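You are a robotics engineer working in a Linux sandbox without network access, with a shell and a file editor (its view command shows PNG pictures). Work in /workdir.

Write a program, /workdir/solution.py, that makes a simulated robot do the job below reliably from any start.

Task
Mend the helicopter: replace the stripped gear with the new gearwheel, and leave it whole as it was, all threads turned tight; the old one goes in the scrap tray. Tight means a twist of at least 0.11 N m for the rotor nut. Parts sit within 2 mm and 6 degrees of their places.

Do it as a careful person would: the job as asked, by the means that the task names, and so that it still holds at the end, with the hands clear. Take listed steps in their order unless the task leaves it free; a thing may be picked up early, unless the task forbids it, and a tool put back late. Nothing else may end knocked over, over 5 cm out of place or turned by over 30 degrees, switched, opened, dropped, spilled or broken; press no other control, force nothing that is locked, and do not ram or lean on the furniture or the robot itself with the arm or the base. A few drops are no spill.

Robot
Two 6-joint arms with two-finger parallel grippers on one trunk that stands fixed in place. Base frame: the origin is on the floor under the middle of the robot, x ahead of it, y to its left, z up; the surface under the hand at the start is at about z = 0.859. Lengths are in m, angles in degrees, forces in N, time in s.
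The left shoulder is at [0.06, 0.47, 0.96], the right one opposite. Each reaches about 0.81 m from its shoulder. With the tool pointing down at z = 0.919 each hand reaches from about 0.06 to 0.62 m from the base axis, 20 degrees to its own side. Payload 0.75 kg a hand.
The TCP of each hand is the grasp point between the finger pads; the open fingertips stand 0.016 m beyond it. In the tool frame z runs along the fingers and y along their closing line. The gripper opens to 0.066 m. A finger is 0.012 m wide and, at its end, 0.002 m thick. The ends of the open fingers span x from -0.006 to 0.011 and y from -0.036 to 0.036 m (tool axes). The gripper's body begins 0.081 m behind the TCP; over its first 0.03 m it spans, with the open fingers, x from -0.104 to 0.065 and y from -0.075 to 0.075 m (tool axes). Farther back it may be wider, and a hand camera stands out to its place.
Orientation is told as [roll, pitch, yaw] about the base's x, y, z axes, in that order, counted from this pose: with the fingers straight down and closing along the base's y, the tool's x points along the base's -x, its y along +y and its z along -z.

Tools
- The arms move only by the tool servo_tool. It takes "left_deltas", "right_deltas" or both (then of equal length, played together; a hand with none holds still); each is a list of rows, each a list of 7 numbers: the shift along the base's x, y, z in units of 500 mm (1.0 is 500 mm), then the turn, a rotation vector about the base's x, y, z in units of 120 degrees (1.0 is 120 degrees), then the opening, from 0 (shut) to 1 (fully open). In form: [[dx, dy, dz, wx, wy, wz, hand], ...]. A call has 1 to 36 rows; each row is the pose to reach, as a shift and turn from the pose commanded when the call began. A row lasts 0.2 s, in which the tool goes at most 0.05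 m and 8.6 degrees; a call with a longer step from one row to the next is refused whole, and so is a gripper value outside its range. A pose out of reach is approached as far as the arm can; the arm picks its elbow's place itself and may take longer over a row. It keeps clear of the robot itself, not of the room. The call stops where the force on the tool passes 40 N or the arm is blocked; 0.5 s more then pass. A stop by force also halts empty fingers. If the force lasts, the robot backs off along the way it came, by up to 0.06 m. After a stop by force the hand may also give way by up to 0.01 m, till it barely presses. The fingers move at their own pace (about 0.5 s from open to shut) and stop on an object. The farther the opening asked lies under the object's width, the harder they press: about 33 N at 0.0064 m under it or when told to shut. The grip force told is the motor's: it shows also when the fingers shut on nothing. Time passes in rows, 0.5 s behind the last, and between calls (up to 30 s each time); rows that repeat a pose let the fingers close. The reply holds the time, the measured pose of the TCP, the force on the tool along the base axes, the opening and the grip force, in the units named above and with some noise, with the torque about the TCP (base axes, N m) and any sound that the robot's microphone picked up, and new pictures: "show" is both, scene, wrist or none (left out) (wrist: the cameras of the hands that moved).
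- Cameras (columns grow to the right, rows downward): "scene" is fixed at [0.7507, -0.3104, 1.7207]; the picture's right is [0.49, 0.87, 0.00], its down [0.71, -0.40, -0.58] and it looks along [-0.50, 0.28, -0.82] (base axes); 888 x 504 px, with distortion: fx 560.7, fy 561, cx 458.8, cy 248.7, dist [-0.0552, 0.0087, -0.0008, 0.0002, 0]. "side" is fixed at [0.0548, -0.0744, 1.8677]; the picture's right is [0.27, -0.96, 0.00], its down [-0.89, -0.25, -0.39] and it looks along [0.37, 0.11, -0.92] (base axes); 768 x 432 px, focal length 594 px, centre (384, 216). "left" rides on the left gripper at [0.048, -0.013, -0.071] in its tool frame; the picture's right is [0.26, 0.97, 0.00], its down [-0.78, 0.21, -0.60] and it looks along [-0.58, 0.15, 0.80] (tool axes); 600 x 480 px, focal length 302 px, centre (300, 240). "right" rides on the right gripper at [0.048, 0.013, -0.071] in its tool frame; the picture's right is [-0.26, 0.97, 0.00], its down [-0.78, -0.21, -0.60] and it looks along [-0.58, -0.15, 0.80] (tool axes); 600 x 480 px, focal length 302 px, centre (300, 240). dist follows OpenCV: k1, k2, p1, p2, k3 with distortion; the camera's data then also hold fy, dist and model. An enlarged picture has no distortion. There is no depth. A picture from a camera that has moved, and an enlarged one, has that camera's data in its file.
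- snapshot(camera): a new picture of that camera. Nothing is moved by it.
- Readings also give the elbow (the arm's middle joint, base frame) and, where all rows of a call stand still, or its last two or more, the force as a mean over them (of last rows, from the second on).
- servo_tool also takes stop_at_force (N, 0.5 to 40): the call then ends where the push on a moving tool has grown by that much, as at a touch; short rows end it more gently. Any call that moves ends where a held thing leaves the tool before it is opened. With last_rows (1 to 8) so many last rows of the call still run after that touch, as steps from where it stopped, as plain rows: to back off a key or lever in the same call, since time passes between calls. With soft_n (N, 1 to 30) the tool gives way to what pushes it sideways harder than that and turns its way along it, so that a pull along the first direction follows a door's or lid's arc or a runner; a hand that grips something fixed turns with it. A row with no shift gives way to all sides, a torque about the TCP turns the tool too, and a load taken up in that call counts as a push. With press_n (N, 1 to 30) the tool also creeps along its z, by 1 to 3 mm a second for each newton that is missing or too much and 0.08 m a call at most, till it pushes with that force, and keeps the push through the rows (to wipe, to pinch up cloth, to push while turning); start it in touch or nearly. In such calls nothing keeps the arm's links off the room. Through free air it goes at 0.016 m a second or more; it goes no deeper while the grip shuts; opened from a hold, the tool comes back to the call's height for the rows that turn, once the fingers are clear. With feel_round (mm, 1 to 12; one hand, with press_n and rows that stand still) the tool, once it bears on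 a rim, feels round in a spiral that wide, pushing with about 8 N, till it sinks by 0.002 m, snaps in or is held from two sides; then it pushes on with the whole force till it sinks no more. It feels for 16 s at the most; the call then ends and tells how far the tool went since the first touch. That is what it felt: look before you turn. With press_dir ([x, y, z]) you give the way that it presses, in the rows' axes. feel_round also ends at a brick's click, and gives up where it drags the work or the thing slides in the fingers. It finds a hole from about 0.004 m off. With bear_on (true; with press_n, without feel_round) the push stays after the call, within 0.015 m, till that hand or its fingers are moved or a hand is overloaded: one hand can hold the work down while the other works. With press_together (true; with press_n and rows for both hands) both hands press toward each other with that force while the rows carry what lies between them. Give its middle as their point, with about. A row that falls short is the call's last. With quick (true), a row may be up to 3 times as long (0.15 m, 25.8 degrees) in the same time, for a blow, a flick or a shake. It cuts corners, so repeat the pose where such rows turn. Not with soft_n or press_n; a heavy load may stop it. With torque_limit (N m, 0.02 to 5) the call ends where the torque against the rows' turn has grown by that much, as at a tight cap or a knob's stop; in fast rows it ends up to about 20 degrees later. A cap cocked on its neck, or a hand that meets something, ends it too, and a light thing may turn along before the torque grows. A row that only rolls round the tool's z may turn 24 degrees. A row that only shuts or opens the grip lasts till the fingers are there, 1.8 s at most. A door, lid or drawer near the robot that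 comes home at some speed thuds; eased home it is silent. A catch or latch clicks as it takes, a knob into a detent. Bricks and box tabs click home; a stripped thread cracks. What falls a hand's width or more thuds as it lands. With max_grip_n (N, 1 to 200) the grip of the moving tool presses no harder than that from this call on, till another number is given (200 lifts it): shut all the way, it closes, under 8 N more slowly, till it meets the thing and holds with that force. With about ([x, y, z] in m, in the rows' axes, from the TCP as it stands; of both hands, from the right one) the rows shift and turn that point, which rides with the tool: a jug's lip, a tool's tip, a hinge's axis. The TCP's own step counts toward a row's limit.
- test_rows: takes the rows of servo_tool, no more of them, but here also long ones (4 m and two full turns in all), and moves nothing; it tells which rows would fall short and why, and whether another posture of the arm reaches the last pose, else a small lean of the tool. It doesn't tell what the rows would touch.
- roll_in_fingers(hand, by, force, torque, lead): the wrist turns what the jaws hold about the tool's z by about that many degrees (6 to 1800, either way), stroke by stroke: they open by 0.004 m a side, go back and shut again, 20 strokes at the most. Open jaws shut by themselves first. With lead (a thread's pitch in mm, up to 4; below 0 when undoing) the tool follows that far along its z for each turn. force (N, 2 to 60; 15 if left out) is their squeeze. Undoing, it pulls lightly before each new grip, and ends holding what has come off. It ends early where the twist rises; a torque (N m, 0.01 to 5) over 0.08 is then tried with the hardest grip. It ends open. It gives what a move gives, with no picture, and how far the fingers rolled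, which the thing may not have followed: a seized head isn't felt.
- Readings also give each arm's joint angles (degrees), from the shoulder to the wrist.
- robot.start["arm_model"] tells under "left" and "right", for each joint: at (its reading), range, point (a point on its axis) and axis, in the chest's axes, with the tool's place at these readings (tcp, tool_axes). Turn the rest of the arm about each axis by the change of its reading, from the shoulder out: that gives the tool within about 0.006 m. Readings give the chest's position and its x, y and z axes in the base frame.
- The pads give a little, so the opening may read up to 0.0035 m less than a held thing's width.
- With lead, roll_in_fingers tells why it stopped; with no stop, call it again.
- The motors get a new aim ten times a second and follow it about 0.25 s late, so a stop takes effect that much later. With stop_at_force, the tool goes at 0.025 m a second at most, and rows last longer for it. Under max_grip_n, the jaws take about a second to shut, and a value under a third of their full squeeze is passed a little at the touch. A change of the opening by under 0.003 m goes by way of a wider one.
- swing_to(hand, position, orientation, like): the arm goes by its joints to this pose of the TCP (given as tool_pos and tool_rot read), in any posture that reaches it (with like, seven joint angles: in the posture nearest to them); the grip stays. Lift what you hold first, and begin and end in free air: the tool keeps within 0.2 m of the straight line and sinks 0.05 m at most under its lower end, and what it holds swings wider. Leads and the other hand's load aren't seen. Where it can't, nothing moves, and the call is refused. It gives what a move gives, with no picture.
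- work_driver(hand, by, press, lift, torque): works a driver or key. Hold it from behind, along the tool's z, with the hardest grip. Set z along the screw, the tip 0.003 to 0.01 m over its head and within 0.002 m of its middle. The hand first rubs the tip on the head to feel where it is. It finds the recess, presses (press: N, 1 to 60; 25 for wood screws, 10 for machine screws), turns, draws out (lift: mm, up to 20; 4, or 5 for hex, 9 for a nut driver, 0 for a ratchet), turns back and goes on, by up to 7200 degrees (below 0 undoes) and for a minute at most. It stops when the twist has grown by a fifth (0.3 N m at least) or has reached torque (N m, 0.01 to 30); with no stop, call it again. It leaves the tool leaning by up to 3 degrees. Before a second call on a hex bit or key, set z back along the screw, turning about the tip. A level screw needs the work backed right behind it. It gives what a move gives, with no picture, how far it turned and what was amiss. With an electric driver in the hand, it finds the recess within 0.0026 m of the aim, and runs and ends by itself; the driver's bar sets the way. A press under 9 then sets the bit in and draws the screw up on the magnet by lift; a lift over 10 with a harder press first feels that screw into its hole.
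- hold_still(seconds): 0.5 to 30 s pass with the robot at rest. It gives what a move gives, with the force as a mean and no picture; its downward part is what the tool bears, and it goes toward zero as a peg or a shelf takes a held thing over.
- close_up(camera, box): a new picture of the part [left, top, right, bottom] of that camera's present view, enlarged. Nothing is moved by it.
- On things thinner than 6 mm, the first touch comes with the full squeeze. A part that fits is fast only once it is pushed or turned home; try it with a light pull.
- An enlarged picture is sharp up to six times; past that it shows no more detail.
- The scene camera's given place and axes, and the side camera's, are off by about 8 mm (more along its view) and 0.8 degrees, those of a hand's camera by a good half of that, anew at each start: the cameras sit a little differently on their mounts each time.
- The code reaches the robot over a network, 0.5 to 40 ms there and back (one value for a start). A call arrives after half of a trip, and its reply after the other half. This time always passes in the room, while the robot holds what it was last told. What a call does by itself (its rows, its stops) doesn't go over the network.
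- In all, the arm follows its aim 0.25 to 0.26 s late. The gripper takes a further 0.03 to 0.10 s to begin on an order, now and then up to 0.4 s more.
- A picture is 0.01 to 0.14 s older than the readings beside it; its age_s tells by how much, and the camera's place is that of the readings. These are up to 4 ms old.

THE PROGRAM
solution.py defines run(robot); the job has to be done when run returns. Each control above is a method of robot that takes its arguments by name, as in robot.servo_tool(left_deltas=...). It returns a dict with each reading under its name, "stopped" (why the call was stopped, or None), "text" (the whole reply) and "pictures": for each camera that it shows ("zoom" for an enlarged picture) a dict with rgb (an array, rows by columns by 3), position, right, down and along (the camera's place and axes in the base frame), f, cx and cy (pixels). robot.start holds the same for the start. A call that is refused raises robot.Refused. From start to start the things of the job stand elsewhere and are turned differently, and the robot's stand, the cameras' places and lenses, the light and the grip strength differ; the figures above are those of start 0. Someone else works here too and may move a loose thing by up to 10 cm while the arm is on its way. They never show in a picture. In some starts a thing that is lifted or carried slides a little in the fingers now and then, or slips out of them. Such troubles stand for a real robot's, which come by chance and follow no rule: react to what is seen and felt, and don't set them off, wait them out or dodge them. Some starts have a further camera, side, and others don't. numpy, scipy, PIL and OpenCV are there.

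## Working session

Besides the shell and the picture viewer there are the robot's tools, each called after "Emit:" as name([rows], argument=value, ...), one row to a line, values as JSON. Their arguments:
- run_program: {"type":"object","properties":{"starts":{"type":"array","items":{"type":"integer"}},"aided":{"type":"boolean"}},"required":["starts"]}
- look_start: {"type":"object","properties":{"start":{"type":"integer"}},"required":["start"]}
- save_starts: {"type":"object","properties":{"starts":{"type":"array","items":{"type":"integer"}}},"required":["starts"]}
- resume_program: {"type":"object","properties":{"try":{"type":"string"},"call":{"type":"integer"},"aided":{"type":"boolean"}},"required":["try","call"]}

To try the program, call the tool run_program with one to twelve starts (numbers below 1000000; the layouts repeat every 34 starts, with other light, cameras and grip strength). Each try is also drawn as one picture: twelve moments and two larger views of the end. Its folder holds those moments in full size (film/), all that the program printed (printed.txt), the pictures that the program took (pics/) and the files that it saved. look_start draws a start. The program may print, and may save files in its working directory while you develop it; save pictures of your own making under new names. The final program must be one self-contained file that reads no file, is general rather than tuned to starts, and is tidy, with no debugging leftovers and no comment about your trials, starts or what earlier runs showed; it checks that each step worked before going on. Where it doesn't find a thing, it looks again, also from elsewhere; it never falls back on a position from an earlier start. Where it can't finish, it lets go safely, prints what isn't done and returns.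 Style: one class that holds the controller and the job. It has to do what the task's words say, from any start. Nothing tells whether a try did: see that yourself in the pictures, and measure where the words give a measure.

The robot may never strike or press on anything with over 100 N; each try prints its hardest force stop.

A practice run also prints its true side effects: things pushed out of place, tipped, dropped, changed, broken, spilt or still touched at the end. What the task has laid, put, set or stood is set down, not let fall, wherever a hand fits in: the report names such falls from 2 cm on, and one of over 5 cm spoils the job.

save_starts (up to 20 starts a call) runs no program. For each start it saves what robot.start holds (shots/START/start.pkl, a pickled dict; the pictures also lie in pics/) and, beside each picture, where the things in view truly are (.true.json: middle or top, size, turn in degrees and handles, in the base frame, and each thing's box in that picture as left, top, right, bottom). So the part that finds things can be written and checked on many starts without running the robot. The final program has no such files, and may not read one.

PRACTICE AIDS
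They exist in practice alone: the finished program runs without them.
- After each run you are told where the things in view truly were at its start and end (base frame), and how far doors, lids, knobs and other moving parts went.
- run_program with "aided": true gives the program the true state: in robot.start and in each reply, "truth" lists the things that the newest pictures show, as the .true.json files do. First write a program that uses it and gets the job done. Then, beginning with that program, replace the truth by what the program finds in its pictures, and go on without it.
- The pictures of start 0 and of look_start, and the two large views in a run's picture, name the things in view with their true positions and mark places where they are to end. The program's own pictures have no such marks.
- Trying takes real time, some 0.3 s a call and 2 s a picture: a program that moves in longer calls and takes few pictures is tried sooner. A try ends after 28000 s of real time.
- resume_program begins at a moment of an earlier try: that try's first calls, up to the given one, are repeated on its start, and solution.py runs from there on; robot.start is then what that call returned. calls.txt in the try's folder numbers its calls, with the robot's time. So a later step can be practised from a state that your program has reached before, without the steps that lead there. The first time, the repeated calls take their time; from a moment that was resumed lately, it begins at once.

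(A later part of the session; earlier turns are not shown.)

```bash
cd /workdir; cat src/a_*.py src/b_*.py src/c_*.py
```

```text
"""Replace the stripped main gear of a model helicopter.

Lengths are in mm and angles in radians, except where a name says degrees.
"""
from types import SimpleNamespace

import cv2
import numpy as np
from numpy.linalg import inv, norm, solve
from scipy.spatial import ConvexHull
from scipy.spatial.transform import Rotation


# ---------------------------------------------------------------- poses

DOWN = np.diag([-1.0, 1.0, -1.0])


def unit(v):
    return v / np.maximum(norm(v, axis=-1, keepdims=True), 1e-12)


def turn(vector):
    return cv2.Rodrigues(np.array(vector, float))[0]


def frame(place=(0, 0, 0), axes=np.eye(3)):
    pose = np.eye(4)
    pose[:3, :3], pose[:3, 3] = axes, place
    return pose


def upright(place=(0, 0, 0), degrees=0.0):
    return frame(place, turn([0, 0, np.radians(degrees)]))


def pointing_down(place, degrees=0.0, lean=0.0):
    """A tool pose; lean tips the fingers the way that the hand camera looks."""
    return upright(place, degrees) @ frame(axes=turn([0, -np.radians(lean), 0]) @ DOWN)


def tipped(degrees, old=0.0, new=0.0):
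    """A turn about the x axis that brings the point at height old to height new."""
    return frame((0, 0, new), turn([np.radians(degrees), 0, 0])) @ frame((0, 0, -old))


def carry(pose, points):
    return np.asarray(points, float) @ pose[:3, :3].T + pose[:3, 3]


def twist(step):
    return frame(step[:3], turn(step[3:]))


def gap(goal, pose):
    """Shift and rotation vector, along the base axes, from pose to goal."""
    rotation = Rotation.from_matrix(goal[:3, :3] @ pose[:3, :3].T)
    return np.r_[goal[:3, 3] - pose[:3, 3], rotation.as_rotvec()]


def moved(pose, step):
    return frame(pose[:3, 3] + step[:3], turn(step[3:]) @ pose[:3, :3])


def raised(pose, height):
    return frame((0, 0, height)) @ pose


def adjoint(pose):
    axes = pose[:3, :3]
    return np.block([[axes, np.cross(pose[:3, 3], axes.T).T], [np.zeros((3, 3)), axes]])


def polar(radius, degrees):
    return carry(upright(degrees=degrees), (radius, 0, 0))


def heading(pose):
    return np.degrees(np.arctan2(-pose[0, 1], pose[1, 1]))


def tilt(pose):
    return np.degrees(np.arccos(np.clip(pose[2, 2], -1, 1)))


def wrap(degrees, period=360.0):
    return (degrees + period / 2) % period - period / 2


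def spread(mm, degrees):
    return np.r_[np.broadcast_to(mm, 3), np.radians(np.broadcast_to(degrees, 3))]


# ---------------------------------------------------------------- arms

JOINTS = [0, 1, 3, 4, 5, 6]
STIFFNESS = np.array([43.0, 265.0, 227.0, 10.0, 37.0, 10.4])  # N m a radian


def make_arm(start, side):
    model = start["arm_model"][side]
    chest = frame(np.array(start["chest position"]) * 1e3, np.array(start["chest axes"]).T)
    axes = Rotation.from_matrix(np.array(model["tool_axes"]).T).as_matrix()
    points = carry(chest, np.array(model["point"])[JOINTS] * 1e3)
    home = chest @ frame(np.array(model["tcp"]) * 1e3, axes)
    shoulder, elbow, wrist = points[[1, 2, 4]]
    return SimpleNamespace(
        at=np.radians(model["at"])[JOINTS], points=points, home=home,
        axes=unit(np.array(model["axis"])[JOINTS] @ chest[:3, :3].T),
        shoulder=shoulder, span=0.989 * (norm(elbow - shoulder) + norm(wrist - elbow)),
        hand=norm(home[:3, 3] - wrist), joints=None, aim=None, width=None, opening=1.0,
        offset=np.zeros(6), trim=np.zeros(6), way=np.zeros(6), astray=False)


def forward(arm, joints):
    """The tool's pose, and each joint's screw about the base origin."""
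    pose, axes, points = np.eye(4), [], []
    for axis, point, angle in zip(arm.axes, arm.points, joints - arm.at):
        axes.append(pose[:3, :3] @ axis)
        points.append(carry(pose, point))
        rotation = turn(axis * angle)
        pose = pose @ frame(point - rotation @ point, rotation)
    return pose @ arm.home, np.hstack([np.cross(points, axes), axes]).T


def backward(arm, goal, joints):
    """The joint angles, near the given ones, that come closest to the goal."""
    scale = np.array([1, 1, 1, 200, 200, 200.0])
    for _ in range(40):
        pose, screws = forward(arm, joints)
        error = gap(goal, pose) * scale
        if np.abs(error).max() < 0.005:
            break
        slope = adjoint(frame(-pose[:3, 3])) @ screws * scale[:, None]
        step = solve(slope.T @ slope + 4 * np.eye(6), slope.T @ error)
        joints = joints + step * min(1, 0.3 / np.abs(step).max())
        joints[2] = max(joints[2], np.radians(8))
    return joints


def aim_for(arm, joints):
    """The pose to command so that, for all their sag and friction, the joints read these angles."""
    wrist = carry(forward(arm, joints)[0], (0, 0, -arm.hand))
    lever = norm((wrist - arm.shoulder)[:2]) / 400
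    sag = np.radians([0.04, 1.25 * lever - 0.36, 0.6, 0, 0, 0]) + arm.trim
    friction = np.radians([0.22, 0.12 + 0.55 * lever, 0.5, 0.18, 0.2, 0.38])
    return forward(arm, joints - sag + friction * arm.way)[0]


def azimuth(arm, place):
    x, y = place[:2] - arm.shoulder[:2]
    return np.degrees(np.arctan2(y, x))


def wrist_roll(arm, pose):
    """Degrees by which a tool pose is turned out of the arm's own plane."""
    return wrap(heading(pose) - azimuth(arm, pose[:3, 3]))


def headroom(arm, pose):
    """How far the tool could rise from a pose before the arm is stretched out."""
    wrist = carry(pose, (0, 0, -arm.hand)) - arm.shoulder
    return np.sqrt(max(arm.span ** 2 - wrist[:2] @ wrist[:2], 0)) - wrist[2]

# ---------------------------------------------------------------- shapes

def piece(points=(), along=(0, 0, 1), bulge=0.0, solids=()):
    """Samples of visible edges, and the convex solids that hide what lies behind them.

    A sample with a bulge lies on the axis of a round rod and stands for its outline.
    """
    points = np.array(points, float).reshape(-1, 3)
    return SimpleNamespace(
        points=points, along=unit(np.broadcast_to(np.array(along, float), points.shape)),
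        bulge=np.broadcast_to(bulge, len(points)), solids=list(solids))


def join(*pieces):
    return piece(np.vstack([p.points for p in pieces]), np.vstack([p.along for p in pieces]),
                 np.concatenate([p.bulge for p in pieces]), sum((p.solids for p in pieces), []))


def line(a, b, count, bulge=0.0):
    a, b = np.array(a, float), np.array(b, float)
    return piece(a + (np.arange(count)[:, None] + 0.5) / count * (b - a), b - a, bulge)


def path(corners, count):
    return join(*(line(a, b, count) for a, b in zip(corners, corners[1:])))


def rod(a, b, radius, count):
    return join(line(a, b, count, radius), line(a, b, count, -radius))


def ring(z, radius, count, x=0.0, y=0.0):
    angle = (np.arange(count) + 0.5) * 2 * np.pi / count
    c, s = np.cos(angle), np.sin(angle)
    return piece(np.c_[x + radius * c, y + radius * s, z + 0 * c], np.c_[-s, c, 0 * c])


def ball(centre, radius):
    return join(*(rod(centre - way, centre + way, radius, 1) for way in ring(0, 0.1, 10).points[:5]))


def solid(corners):
    corners = np.array(corners, float)
    faces = ConvexHull(corners).equations
    faces = faces[np.unique(faces.round(4), axis=0, return_index=True)[1]]
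    return piece(solids=[SimpleNamespace(corners=corners, faces=faces)])


def box(xs, ys, zs):
    return solid([(x, y, z) for x in xs for y in ys for z in zs])


def drum(low, high, radius, x=0.0, y=0.0):
    return solid(np.vstack([ring(z, radius, 16, x, y).points for z in (low, high)]))


def disc(low, high, radius, count):
    return join(ring(low, radius, count), ring(high, radius, count), drum(low, high, radius))


def posed(shape, pose):
    return join(piece(carry(pose, shape.points), shape.along @ pose[:3, :3].T, shape.bulge),
                *(solid(carry(pose, body.corners)) for body in shape.solids))


def bulk(shape):
    """Points that together span the shape."""
    return np.vstack([shape.points] + [body.corners for body in shape.solids])


def outline(shape, eye):
    sight = eye - shape.points
    sight -= shape.along * (sight * shape.along).sum(1, keepdims=True)
    near = np.clip(np.abs(shape.bulge) / np.maximum(norm(sight, axis=1), 1e-6), 0, 1)
    sight = unit(sight)
    aside = np.cross(shape.along, sight) * (shape.bulge * np.sqrt(1 - near ** 2))[:, None]
    return shape.points + aside + sight * (np.abs(shape.bulge) * near)[:, None]


def hidden(shape, points, eye, skin):
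    """Which points lie behind the shape's solids, shrunk by skin."""
    result = np.zeros(len(points), bool)
    for faces in (body.faces for body in shape.solids):
        slope = (eye - points) @ faces[:, :3].T
        slope[np.abs(slope) < 1e-9] = 1e-9
        cross = -(points @ faces[:, :3].T + faces[:, 3] + skin) / slope
        enter = np.where(slope < 0, cross, 0).max(1, initial=0)
        result |= enter < np.where(slope > 0, cross, 1).min(1, initial=1)
    return result


MAST_TOP, PIN_TOP, THREAD_TOP, THREAD_FOOT, TRAY_FLOOR = 141.0, 80.0, 137.5, 132.0, 4.0


def finger_shape(side):
    """One finger in the tool's axes, its pad at y = 0."""
    far, near, back = (-1.14, 0, 16), (8.7, 0, 16), (8.7, side * 1.7, 16)
    far_root, back_root = (-15.1, side * 3.8, -24), (16.8, side * 19.2, -24)
    return join(
        line(far, near, 6), line(far, far_root, 14), line(back, back_root, 14),
        solid([far, near, back, (-1.14, side * 1.7, 16), far_root, back_root,
               (16.8, side * 3.8, -24), (-15.1, side * 19.2, -24)]),
        solid([(x, side * y, -24) for x in (-15.1, 16.8) for y in (3.8, 19.2)]
              + [(x, side * y, -60) for x in (-20, 22) for y in (4, 34)]))


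def body_shape():
    """The airframe: the origin is on the bench under the mast, the nose along +y."""
    canopy = [(0, 62, 64), (10, 62, 61), (18, 62, 53), (20, 62, 43), (10, 62, 25), (0, 80, 64),
              (12, 80, 60), (22, 80, 43), (10, 80, 22), (12, 115, 38), (0, 131, 33)]
    flank = [(62, 21), (62, 52), (-64, 52), (-64, 36), (-40, 21)]
    pieces = [
        rod((0, -70, 42.2), (0, -240, 42.2), 4.1, 16), box((-16, 4), (-280, -235), (15, 90)),
        rod((0, 0, 54), (0, 0, 131), 2.95, 12), ring(MAST_TOP, 2, 8), drum(52, MAST_TOP, 2.8),
        line((-13.8, -63.9, 52), (13.8, -63.9, 52), 5), ring(60, 4.2, 10, 0, 37),
        solid([(x, y, z) for x in (-14, 14) for y, z in flank]),
        solid([(s * x, y, z) for s in (1, -1) for x, y, z in canopy])]
    for s in (1, -1):
        pieces += [
            rod((s * 40, -55, 2.5), (s * 40, 68, 2.5), 2.5, 14),
            line((s * 13.8, -63.9, 52), (s * 13.8, 60, 52), 14),
            line((s * 13.8, -40, 20.7), (s * 13.8, 60, 20.7), 10),
            line((s * 13.8, -63.9, 36), (s * 13.8, -40, 20.7), 3),
            rod((0, s * 52, 54), (0, s * 52, 68), 4.5, 3), drum(52, 70, 4.5, 0, s * 52),
            ring(70, 4.5, 10, 0, s * 52), ring(PIN_TOP, 2.2, 6, 0, s * 52),
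            path([(s * x, 62.5, z) for x, z in [(0, 64.4), (10.4, 61.4), (18.2, 52.8), (20.5, 43)]], 3),
            path([(s * x, 80, z) for x, z in [(0, 63.7), (10.9, 60.7), (19, 52)]], 3)]
        for y in (-32.3, 45.6):
            pieces += [rod((s * 17, y, 22.2), (s * 29, y, 19.9), 2, 2),
                       rod((s * 31, y, 19), (s * 38, y, 10.3), 2, 2)]
    return join(*pieces)


def gear_shape():
    holes = [ring(7.2, 4.45, 8, x, y) for x, y, _ in ring(0, 20.4, 6).points]
    return join(ring(0, 31.7, 30), ring(7.2, 31.7, 30), drum(0, 7.2, 30.5),
                disc(7.2, 17, 9.9, 16), ring(17, 3.3, 8), *holes)


def bridge_shape():
    pieces = [box((-10, 10), (-58, 58), (0, 4.8)), disc(4.8, 14, 10, 16), ring(14, 3.35, 8)]
    for s in (1, -1):
        pieces += [line((s * 10, -54, z), (s * 10, 54, z), 14) for z in (0, 4.8)]
        pieces += [path([(x, s * y, 4.8) for x, y in [(-10, 56.2), (-6.2, 60.1), (6.2, 60.1), (10, 56.2)]], 2),
                   ring(4.8, 2.8, 6, 0, s * 52.1)]
    return join(*pieces)


def swashplate_shape():
    links = [join(ball(end, 2.2), rod(end * (0.81, 0.81, 1), end * (0.9, 0.9, 1), 1.0, 2))
             for end in ring(6.8, 20.9, 6).points[::2]]
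    return join(disc(2.4, 10.8, 16.8, 24), ring(16, 13, 20), drum(12.5, 16, 13),
                ring(18, 8, 14), drum(16, 18, 8), ring(18, 3.35, 8), *links)


def head_shape():
    blade = [(6.5, 34), (-4, 34), (-15.5, 60), (-15.5, 168), (0, 176), (6.5, 172)]
    pieces = [rod((0, 0, 1), (0, 0, 16), 8.9, 4), disc(0, 30, 8.9, 16), ring(30, 3.35, 8)]
    for s in (1, -1):
        grip = [(4.7, 10), (4.7, 35.7), (-4.7, 35.7), (-4.7, 10)]
        paddle = [(53.9, 9.35), (77.8, 9.35), (77.8, -9.35), (53.9, -9.35), (53.9, 9.35)]
        pieces += [
            path([(x, s * y, 26.1) for x, y in grip], 4), box((-4.7, 4.7), (s * 5, s * 35.7), (18, 26.1)),
            path([(s * x, y, 9.4) for x, y in paddle], 4), box((s * 54, s * 78), (-9.4, 9.4), (6.8, 9.4)),
            solid([(s * x, s * y, z) for z in (21, 23) for x, y in blade])]
        pieces += [line((x, s * 10, 18), (x, s * 34, 18), 4) for x in (4.7, -4.7)]
        pieces += [line((s * x, s * 62, 22.2), (s * x, s * 160, 22.2), 10) for x in (6.5, -15.45)]
        pieces += [line((s * 6.5, s * y, 23.2), (-s * 15.45, s * y, 23.2), 4) for y in (150.6, 160.8)]
    return join(*pieces)


def nut_shape():
    return join(disc(4.6, 13, 12.65, 24), ring(13, 3.4, 10), rod((0, 0, 5), (0, 0, 12), 12.65, 2),
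                disc(0, 4.6, 6.7, 14), ring(0, 3.4, 10), rod((0, 0, 0), (0, 0, 4.6), 6.7, 2))


def tray_shape():
    wall = join(line((55, -44, 26), (55, 44, 26), 10), line((52, -44, 26), (52, 44, 26), 10),
                line((55, -44, 0), (55, 44, 0), 6), box((52, 55), (-52, 52), (0, 26)))
    return join(*(posed(wall, upright(degrees=degrees)) for degrees in (0, 90, 180, 270)))


def hand_boxes(width):
    """The gripper and its camera in the tool's axes: x from, x to, half breadth, lowest z."""
    return [(-4, 11, width / 2 + 4, 16), (-15, 17, width / 2 + 19, 0), (-20, 22, width / 2 + 34, -24),
            (-30, 30, 75, -76), (-104, 65, 50, -81), (25, 88, 42, -52)]


def thing(shape, colour, paint, period, **more):
    """paint: points that show the colour; period: degrees of turn after which it looks the same."""
    return SimpleNamespace(shape=shape, bulk=bulk(shape), colour=colour, paint=paint, period=period, **more)


def nut_lying(quarters, middle, period, grip):
    """The nut tipped over by quarter turns; middle is the height of its knurled rim's centre."""
    return thing(posed(nut_shape(), tipped(90 * quarters, 8.8, middle)), "red", ring(middle + 3, 4, 8).points, period,
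                 seat=132, grip=grip, across=25, square=quarters == 1, leans=(0,), quarters=quarters, middle=middle)


NUTS = (nut_lying(0, 8.8, 20, 2.5), nut_lying(1, 12.65, 360, 3.3), nut_lying(2, 4.2, 20, 0.8))

# seat: the height of a part's foot on the mast; grip: that of the fingertips over its foot;
# across: its width there; square: the jaws must close along its x; leans: how the hand may lean.
THINGS = {
    "helicopter": thing(body_shape(), "yellow", line((-9, 71, 63), (9, 71, 63), 5).points, 360),
    "scrap tray": thing(tray_shape(), "red", ring(26, 25, 8).points, 90),
    "old gear": thing(gear_shape(), "yellow", ring(7.2, 13.5, 12).points, 60,
                      seat=52, grip=9.5, across=20, square=False, leans=(0, 10, 20, 30)),
    "new gear": thing(gear_shape(), "plain", ring(7.2, 13.5, 12).points, 60,
                      seat=52, grip=9.5, across=20, square=False, leans=(0, 10, 20, 30)),
    "bridge": thing(bridge_shape(), "plain", line((0, -48, 5), (0, 48, 5), 8).points, 180,
                    seat=70, grip=3.0, across=20, square=True, leans=(0, 10, 20)),
    "swashplate": thing(swashplate_shape(), "blue", ring(10.8, 15.3, 12).points, 120,
                        seat=84, grip=3.5, across=33.6, square=True, leans=(0, 10, 20)),
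    "rotor head": thing(head_shape(), "blue", [(0, y, 26.1) for y in (-25, -20, -15, 15, 20, 25)], 180,
                        seat=102, grip=14, across=18, square=True, leans=(0, 10)),
    "nut": NUTS[0],
}
FINGERS = {f"{side} finger {s}": SimpleNamespace(shape=finger_shape(s)) for side in ("left", "right") for s in (1, -1)}
FINGERTIP = np.array([3.0, 0.0, 16.0])
STACK = ("old gear", "bridge", "swashplate", "rotor head", "nut")
UNDER_NUT = ("new gear", *STACK[1:-1])
PARTS = ("new gear", *STACK)
```

```bash
cd /workdir; cat src/d_*.py src/e_*.py
```

```text
# ---------------------------------------------------------------- pictures

def camera_pose(picture):
    axes = np.array([picture["right"], picture["down"], picture["along"]]).T
    return frame(np.array(picture["position"]) * 1e3, Rotation.from_matrix(axes).as_matrix())


def make_view(picture, camera):
    rgb, f = picture["rgb"], picture["f"]
    centre = np.array([picture["cx"], picture["cy"]]) - 0.5
    if picture.get("dist") is not None:
        lens = np.array([[f, 0, centre[0]], [0, picture.get("fy", f), centre[1]], [0, 0, 1]])
        ideal = np.array([[f, 0, centre[0]], [0, f, centre[1]], [0, 0, 1]])
        rgb = cv2.undistort(rgb, lens, np.array(picture["dist"], float), None, ideal)
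    r, g, b = cv2.split(np.log(cv2.GaussianBlur(rgb.astype(np.float32), (0, 0), 0.9) + 40))
    tones = np.dstack([(r + g + b) / 3, r - g, 0.7 * ((r + g) / 2 - b)])
    bright = tones[..., 0] >= np.percentile(tones[..., 0], 70)
    tones -= np.median(tones[bright], axis=0)
    return SimpleNamespace(camera=camera, rgb=rgb, tones=tones, f=f, centre=centre,
                           size=np.array(rgb.shape[1::-1]), open=np.ones(rgb.shape[:2], np.uint8))


def project(view, points):
    return view.centre + view.f * points[..., :2] / np.maximum(points[..., 2:], 1e-3)


def sample(image, pixels, border=cv2.BORDER_REPLICATE):
    pixels = pixels.astype(np.float32)
    return cv2.remap(image, pixels[..., 0], pixels[..., 1], cv2.INTER_LINEAR, borderMode=border)


def steps_along(view, pixels, normals, reach):
    """The strongest colour steps along each normal: their offsets in pixels, and weights."""
    offsets = np.arange(-reach - 2.0, reach + 2.5)
    rays = pixels[:, None] + offsets[None, :, None] * normals[:, None]
    aside = normals[:, None, ::-1] * [1, -1]
    profile = sum(sample(view.tones, rays + k * aside) for k in (-1.5, 0, 1.5)) / 3
    slope = norm(profile[:, 2:] - profile[:, :-2], axis=2) / 2
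    a, b, c = slope[:, :-2], slope[:, 1:-1], slope[:, 2:]
    peaks = np.where((b > a) & (b >= c), b, 0)
    places = offsets[2:-2] + np.clip((a - c) / np.minimum(2 * (a - 2 * b + c), -1e-9), -0.5, 0.5)
    best = np.argsort(-peaks, axis=1)[:, :4]
    peaks = np.take_along_axis(peaks, best, 1)
    weights = np.clip((peaks - 0.008) / 0.03, 0, 1) * (0.5 + 0.5 * np.clip(peaks / 0.15, 0, 1))
    return np.take_along_axis(places, best, 1), weights


def tint(tones, colour):
    """How much, from 0 to 1, the tones are of a colour; the bright bench counts as white."""
    red, yellow = tones[..., 1], tones[..., 2]
    amounts = {"red": red / 0.35, "blue": -yellow / 0.18, "yellow": (yellow - np.abs(red) / 2) / 0.12,
               "plain": 1.5 - np.hypot(red, yellow) / 0.12}
    return np.clip(amounts[colour], 0, 1)


def direction(normals):
    return np.round(np.arctan2(normals[:, 1], normals[:, 0]) / (np.pi / 8)).astype(int) % 8


def edge_maps(tones, width):
    """For eight directions, how much like an edge the picture is about each pixel."""
    gx, gy = cv2.Sobel(tones, -1, 1, 0) / 8, cv2.Sobel(tones, -1, 0, 1) / 8
    xx, xy, yy = (gx * gx).sum(2), (gx * gy).sum(2), (gy * gy).sum(2)
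    strength = np.clip((np.sqrt(xx + yy) - 0.008) / 0.04, 0, 1)
    maps = []
    for angle in np.arange(8) * np.pi / 8:
        c, s = float(np.cos(angle)), float(np.sin(angle))
        edge = ((c * c * xx + 2 * c * s * xy + s * s * yy) / (xx + yy + 1e-9)) ** 3 * strength
        edge = cv2.GaussianBlur(cv2.dilate(edge, np.ones((2 * width + 1,) * 2)), (0, 0), max(width, 0.7))
        maps.append(edge - 0.7 * cv2.blur(edge, (41, 41)))
    return np.array(maps)


# ---------------------------------------------------------------- controller and job

SIDES = ("left", "right")
OTHER = dict(zip(SIDES, SIDES[::-1]))
BENCH = 868.0  # nominal height of the work board
DEPTHS = (0, 18, 36)  # how far under it a part is sought, for it may have fallen over the front edge
CRUISE = 168.0  # fingers and loads travel this high over it
LIGHT_GRIP, GRIP, FIRM_GRIP = 6.0, 25.0, 200.0  # N: to carry, to draw off or fit, to turn the nut
STROKE = 300.0  # degrees that the wrist turns the nut in one grip
THREAD_TURNS = 6.0  # from the nut's seat to where it comes off
TIGHT, JAM = 0.11, 0.08  # N m: the twist that is asked, and one that a free nut never needs
SWERVES = (0, 11, -11)  # degrees round the shoulder between views of one thing
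TIPPING = (-38, 42)  # degrees that the hand leans before and after it tips the nut over
ASIDES = [(0, 0)] * 2 + [polar(radius, angle)[:2] for radius in (0.9, 1.6) for angle in (0, 180, 90, 270)]
MAP_LOW, MAP_SIZE, MAP_GRAIN = np.array([180.0, -500.0]), np.array([180, 520]), 3.0


class Mechanic:
    """Keeps one estimate of arms, cameras and things, moves by it, and does the repair."""

    def __init__(self, robot):
        self.robot = robot
        self.random = np.random.default_rng(0)
        self.arms = {side: make_arm(robot.start, side) for side in SIDES}
        self.things = {**THINGS, **FINGERS}
        self.nodes = {}
        self.doubt = np.zeros((0, 0))
        self.take_readings(robot.start)
        for side, arm in self.arms.items():
            arm.mount = inv(forward(arm, arm.joints)[0]) @ camera_pose(robot.start["pictures"][side])
            self.distrust(side)
        self.refresh_hands()
        self.place("scene camera", None, camera_pose(robot.start["pictures"]["scene"]), spread(8, 0.8))
        self.bench = BENCH
        self.bare = np.zeros(MAP_SIZE[::-1], bool)
        self.working, self.calibrated = "left", set()
        self.mishaps = 0
        self.home = None
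        self.nut_turns = 0.0
        self.twists = []

    # ------------------------------------------------------------ the estimate

    def place(self, name, parent, pose, sigma):
        """Put a thing at a pose in its parent's frame, forgetting what was known of it."""
        if name in self.nodes:
            slot = self.nodes[name].slot
        else:
            slot = slice(len(self.doubt), len(self.doubt) + 6)
            self.doubt = np.pad(self.doubt, (0, 6))
        self.nodes[name] = SimpleNamespace(parent=parent, pose=pose, slot=slot)
        self.doubt[slot, :] = self.doubt[:, slot] = 0
        self.loosen(name, sigma)

    def loosen(self, name, sigma):
        slot = self.nodes[name].slot
        self.doubt[slot, slot] += np.diag(sigma ** 2)

    def distrust(self, side):
        """Forget what is known of the errors in an arm's readings and its camera's mount."""
        self.arms[side].offset[:] = 0
        self.place(f"{side} arm", None, None, np.radians([1.0, 0.6, 0.6, 2.5, 2.5, 2.5]))
        self.place(f"{side} camera", side, self.arms[side].mount, spread(4, 0.5))

    def stand(self, name, pose, mm, degrees, height=0.0):
        """Believe a thing to stand upright on the bench, under a pose."""
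        place = (*pose[:2, 3], self.bench + height)
        self.place(name, None, upright(place, heading(pose)), spread((mm, mm, 1), (0.1, 0.1, degrees)))

    def suppose(self, name, pose):
        """Believe a thing to stand somewhere near a pose; a part may be on the board or beside it."""
        self.stand(name, pose, 12, 4, min(pose[2, 3] - self.bench, 0))
        if name in PARTS:
            self.loosen(name, spread((0, 0, 8), 0))

    def lost(self, name):
        slot = self.nodes[name].slot
        return self.doubt[slot, slot][0, 0] > 10 ** 2

    def spin(self, name, degrees):
        node, change = self.nodes[name], adjoint(upright(degrees=-degrees))
        node.pose = node.pose @ upright(degrees=degrees)
        self.doubt[node.slot] = change @ self.doubt[node.slot]
        self.doubt[:, node.slot] = self.doubt[:, node.slot] @ change.T

    def thread(self, name, height, degrees=0.0):
        """Believe a part to be on the mast."""
        self.place(name, "helicopter", upright((0, 0, height), degrees), spread(0.2, (0.2, 0.2, 1)))

    def on_mast(self, name):
        return inv(self.pose("helicopter")) @ self.pose(name)

    def load(self, side):
        return (self.group(side)[1:] or [None])[0]

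    def chain(self, name):
        """A thing's pose in the base frame, and the twist that each unknown gives it."""
        if name is None:
            return np.eye(4), np.zeros((6, len(self.doubt)))
        node = self.nodes[name]
        pose, slopes = self.chain(node.parent)
        if node.pose is None:
            arm = self.arms[name.split()[0]]
            pose, slopes[:, node.slot] = forward(arm, arm.joints + arm.offset)
        else:
            pose = pose @ node.pose
            slopes[:, node.slot] = adjoint(pose)
        return pose, slopes

    def pose(self, name):
        return self.chain(name)[0]

    def group(self, name):
        """A thing and the parts that sit on it."""
        return [name] + [n for n in THINGS if n in self.nodes and self.nodes[n].parent == name]

    def correct(self, step):
        for name, node in self.nodes.items():
            if node.pose is None:
                self.arms[name.split()[0]].offset += step[node.slot]
            else:
                node.pose = node.pose @ twist(step[node.slot])

    def remember(self):
        return ({name: SimpleNamespace(**vars(node)) for name, node in self.nodes.items()},
                [arm.offset.copy() for arm in self.arms.values()], self.doubt.copy(), self.things["nut"])

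    def recall(self, memory):
        nodes, offsets, doubt, self.things["nut"] = memory
        self.nodes = {name: SimpleNamespace(**vars(node)) for name, node in nodes.items()}
        self.doubt = doubt.copy()
        for arm, offset in zip(self.arms.values(), offsets):
            arm.offset = offset.copy()

    # ------------------------------------------------------------ seeing

    def photograph(self, camera):
        reply = self.robot.snapshot(camera=camera)
        return make_view(reply["pictures"][camera], f"{camera} camera")

    def enlarge(self, view, point, times):
        half = view.size / times / 2
        middle = np.clip(project(view, carry(inv(self.pose(view.camera)), point)), half, view.size - half)
        corners = np.r_[middle - half, middle + half].tolist()
        reply = self.robot.close_up(camera=view.camera.split()[0], box=corners)
        return make_view(reply["pictures"]["zoom"], view.camera)

    def edges_in_sight(self, view, name, alone=False):
        """Where the edges of a thing should show, and how they move with the unknowns."""
        shape, (pose, slopes) = self.things[name].shape, self.chain(name)
        camera, camera_slopes = self.chain(view.camera)
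        eye, to_camera = camera[:3, 3], inv(camera)
        local = outline(shape, carry(inv(pose), eye))
        points = carry(pose, local)
        seen = carry(to_camera, points)
        pixels = project(view, seen)
        along = project(view, carry(to_camera @ pose, local + 0.1 * shape.along)) - pixels
        good = (seen[:, 2] > 10) & (norm(along, axis=1) * seen[:, 2] / view.f > 0.03)
        if not alone:
            good &= (pixels > 3).all(1) & (pixels < view.size - 4).all(1)
        for other in [name] if alone else [n for n in self.nodes if n in self.things]:
            into = inv(self.pose(other))
            apart = not self.nodes[name].parent and other not in self.group(name)
            skin = -1.0 if "finger" in other and other != name else -2.0 if apart else 0.35
            good[good] = ~hidden(self.things[other].shape, carry(into, points[good]), carry(into, eye), skin)
        points, seen, normals = points[good], seen[good], unit(along[good])[:, ::-1] * [-1, 1]
        pull = np.c_[normals, -(normals * seen[:, :2]).sum(1) / seen[:, 2]] * (view.f / seen[:, 2:])
        pull = pull @ camera[:3, :3].T
        return SimpleNamespace(local=local[good], pixels=pixels[good], normals=normals,
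                               slopes=np.c_[pull, np.cross(points, pull)] @ (slopes - camera_slopes))

    def fit(self, views, names, widths=(4, 2.5, 1.5, 1.0), head_start=None):
        """Refine the estimate so that the things' edges fall on edges in the views."""
        total = np.zeros(len(self.doubt)) if head_start is None else head_start.copy()
        self.correct(total)
        identity, firmness = np.eye(len(total)), np.zeros_like(self.doubt)
        for width in widths:
            found = [(view, self.edges_in_sight(view, name)) for view in views for name in names]
            found = [(e.slopes, *steps_along(view, e.pixels, e.normals, int(3 * width + 2)))
                     for view, e in found if len(e.pixels)]
            if not found:
                return
            slopes, offsets, weights = (np.vstack(column) for column in zip(*found))
            sigma = np.clip(1.5 * np.sqrt((slopes @ self.doubt * slopes).sum(1)), 1.0, width)
            step = np.zeros_like(total)
            for _ in range(4):
                left = offsets - (slopes @ step)[:, None]
                share = weights * np.exp(-0.5 * (left / sigma[:, None]) ** 2)
                mass = share.sum(1)
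                miss = (share * left).sum(1) / (mass + 1e-9) + slopes @ (step + total)
                trust = mass / (mass + 0.15) / (1.8 * sigma) ** 2
                firmness = slopes.T @ (slopes * trust[:, None])
                step = solve(identity + self.doubt @ firmness, self.doubt @ (slopes.T @ (trust * miss))) - total
            self.correct(step)
            total += step
        self.doubt = solve(identity + self.doubt @ firmness, self.doubt)
        self.doubt = (self.doubt + self.doubt.T) / 2

    def match(self, view, names):
        """How well the things' edges show where they are believed to be."""
        if not hasattr(view, "sharp"):
            view.sharp = edge_maps(view.tones, 0)
        scores = []
        for name in names:
            edges = self.edges_in_sight(view, name)
            u, v = np.round(edges.pixels).astype(int).T
            scores += list(view.sharp[direction(edges.normals), v, u])
        return np.sum(scores) / max(len(scores), 25)

    def coloured(self, view, name):
        """Whether a small loose part shows its colour where it is believed to be; others pass by shape."""
        about = self.things[name]
        if name not in PARTS or name == "rotor head" or self.nodes[name].parent:
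            return True
        pixels = project(view, carry(inv(self.pose(view.camera)) @ self.pose(name), about.paint))
        return tint(sample(view.tones, pixels[None]), about.colour).mean() > 0.2

    def sight_heading(self, view, name):
        """Try every heading of a part against a view, and keep one that shows clearly better."""
        period, scores = self.things[name].period, []
        for _ in range(period // 2):
            scores.append(self.match(view, [name]))
            self.spin(name, 2)
        best = 2 * np.argmax(scores) * (max(scores) > scores[0] + 0.025)
        self.spin(name, wrap(best, period) - period)

    def sight_boss(self, view):
        """Either way up the nut has the same outline: see whether its boss is on top."""
        memory, score, about = self.remember(), self.match(view, ["nut"]), self.things["nut"]
        other = self.things["nut"] = NUTS[2 - about.quarters]
        self.nodes["nut"].pose = self.nodes["nut"].pose @ frame((0, 0, about.middle - other.middle))
        self.fit([view], ["nut"])
        if self.match(view, ["nut"]) < score + 0.05:
            self.recall(memory)

    def guesses(self, view, names, count=3):
        """Likely corrections of the estimate, found by trying many against the view's edges."""
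        if not hasattr(view, "soft"):
            view.soft = edge_maps(view.tones, 2)
        (pose, slopes), (camera, camera_slopes) = self.chain(names[0]), self.chain(view.camera)
        edges = [self.edges_in_sight(view, name, alone=len(names) == 1) for name in names]
        points = np.vstack([carry(inv(pose) @ self.pose(n), e.local) for n, e in zip(names, edges)])
        layers = direction(np.vstack([e.normals for e in edges]))
        if len(points) < 10:
            return []
        some = self.random.permutation(len(points))[:160]
        points, layers = points[some].astype(np.float32), layers[some]
        slopes = inv(adjoint(pose)) @ (slopes - camera_slopes)
        covariance = slopes @ self.doubt @ slopes.T + np.diag(spread(0.05, 0.02) ** 2)
        root, seen = np.linalg.cholesky(covariance), inv(camera) @ pose
        maps = np.pad(view.soft, ((0, 0), (1, 1), (1, 1)))

        def score(draws):
            steps = draws @ root.T
            axes = (seen[:3, :3] @ Rotation.from_rotvec(steps[:, 3:]).as_matrix()).astype(np.float32)
            spots = points @ axes.transpose(0, 2, 1) + carry(seen, steps[:, :3])[:, None].astype(np.float32)
            pixels = np.clip(project(view, spots) + 1.5, 0, view.size + 1).astype(np.int32)
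            return maps[layers, pixels[..., 1], pixels[..., 0]].mean(1) - 0.002 * (draws ** 2).sum(1)

        draws = self.random.normal(size=(12000, 6)) * 1.3
        scores = np.concatenate([score(some) for some in np.split(draws, 6)])
        best = np.argsort(-scores)[:40]
        draws, scores = draws[best], scores[best]
        for stride in (0.4, 0.25, 0.15, 0.1, 0.06, 0.03):
            trials = draws[:, None] + stride * self.random.normal(size=(len(draws), 40, 6))
            trials[:, 0] = draws
            scores = score(trials.reshape(-1, 6)).reshape(len(draws), -1)
            draws, scores = trials[np.arange(len(draws)), scores.argmax(1)], scores.max(1)
        chosen = []
        for step in draws[np.argsort(-scores)] @ root.T:
            pixels = project(view, carry(seen @ twist(step), points))
            if len(chosen) < count and all(np.median(norm(pixels - p, axis=1)) > 4 for _, p in chosen):
                chosen.append((step, pixels))
        return [self.doubt @ slopes.T @ solve(covariance, step) for step, _ in chosen]

    def lock(self, view, names):
        """Search widely for things that stand together, keep the best fit and rate it."""
        memory = self.remember()
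        results = [(0.0, memory)]
        for guess in self.guesses(view, names):
            self.fit([view], names, head_start=guess)
            results.append((self.match(view, names), self.remember()))
            self.recall(memory)
        score, memory = max(results, key=lambda result: result[0])
        self.recall(memory)
        return score

    def sight_fingers(self, side):
        """Find how the hand camera is mounted from the dark outline of the fingers."""
        view = self.photograph(side)
        light = cv2.GaussianBlur(view.tones[..., 0], (0, 0), 1.5)
        camera = self.nodes[view.camera]
        fingers, points, normals = [f"{side} finger 1", f"{side} finger -1"], [], []
        for name in fingers:
            edges = self.edges_in_sight(view, name, alone=True)
            seen = inv(camera.pose) @ self.nodes[name].pose
            inside = project(view, carry(seen, [3, 6 * int(name.split()[-1]), -4]))
            outward = np.sign(((edges.pixels - inside) * edges.normals).sum(1))
            points.append(carry(seen, edges.local))
            normals.append(edges.normals * outward[:, None])
        grid = np.stack(np.meshgrid(*[np.arange(-12, 12.1)] * 3), -1).reshape(-1, 3)
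        pixels, normals = project(view, np.vstack(points) - grid[:, None]), np.vstack(normals)
        contrast = sample(light, pixels + 4 * normals) - sample(light, pixels - 4 * normals)
        guess = np.zeros(len(self.doubt))
        guess[camera.slot][:3] = grid[np.clip(contrast, -0.6, 0.6).mean(1).argmax()]
        self.fit([view], fingers, head_start=guess)
        return self.match(view, fingers)
```

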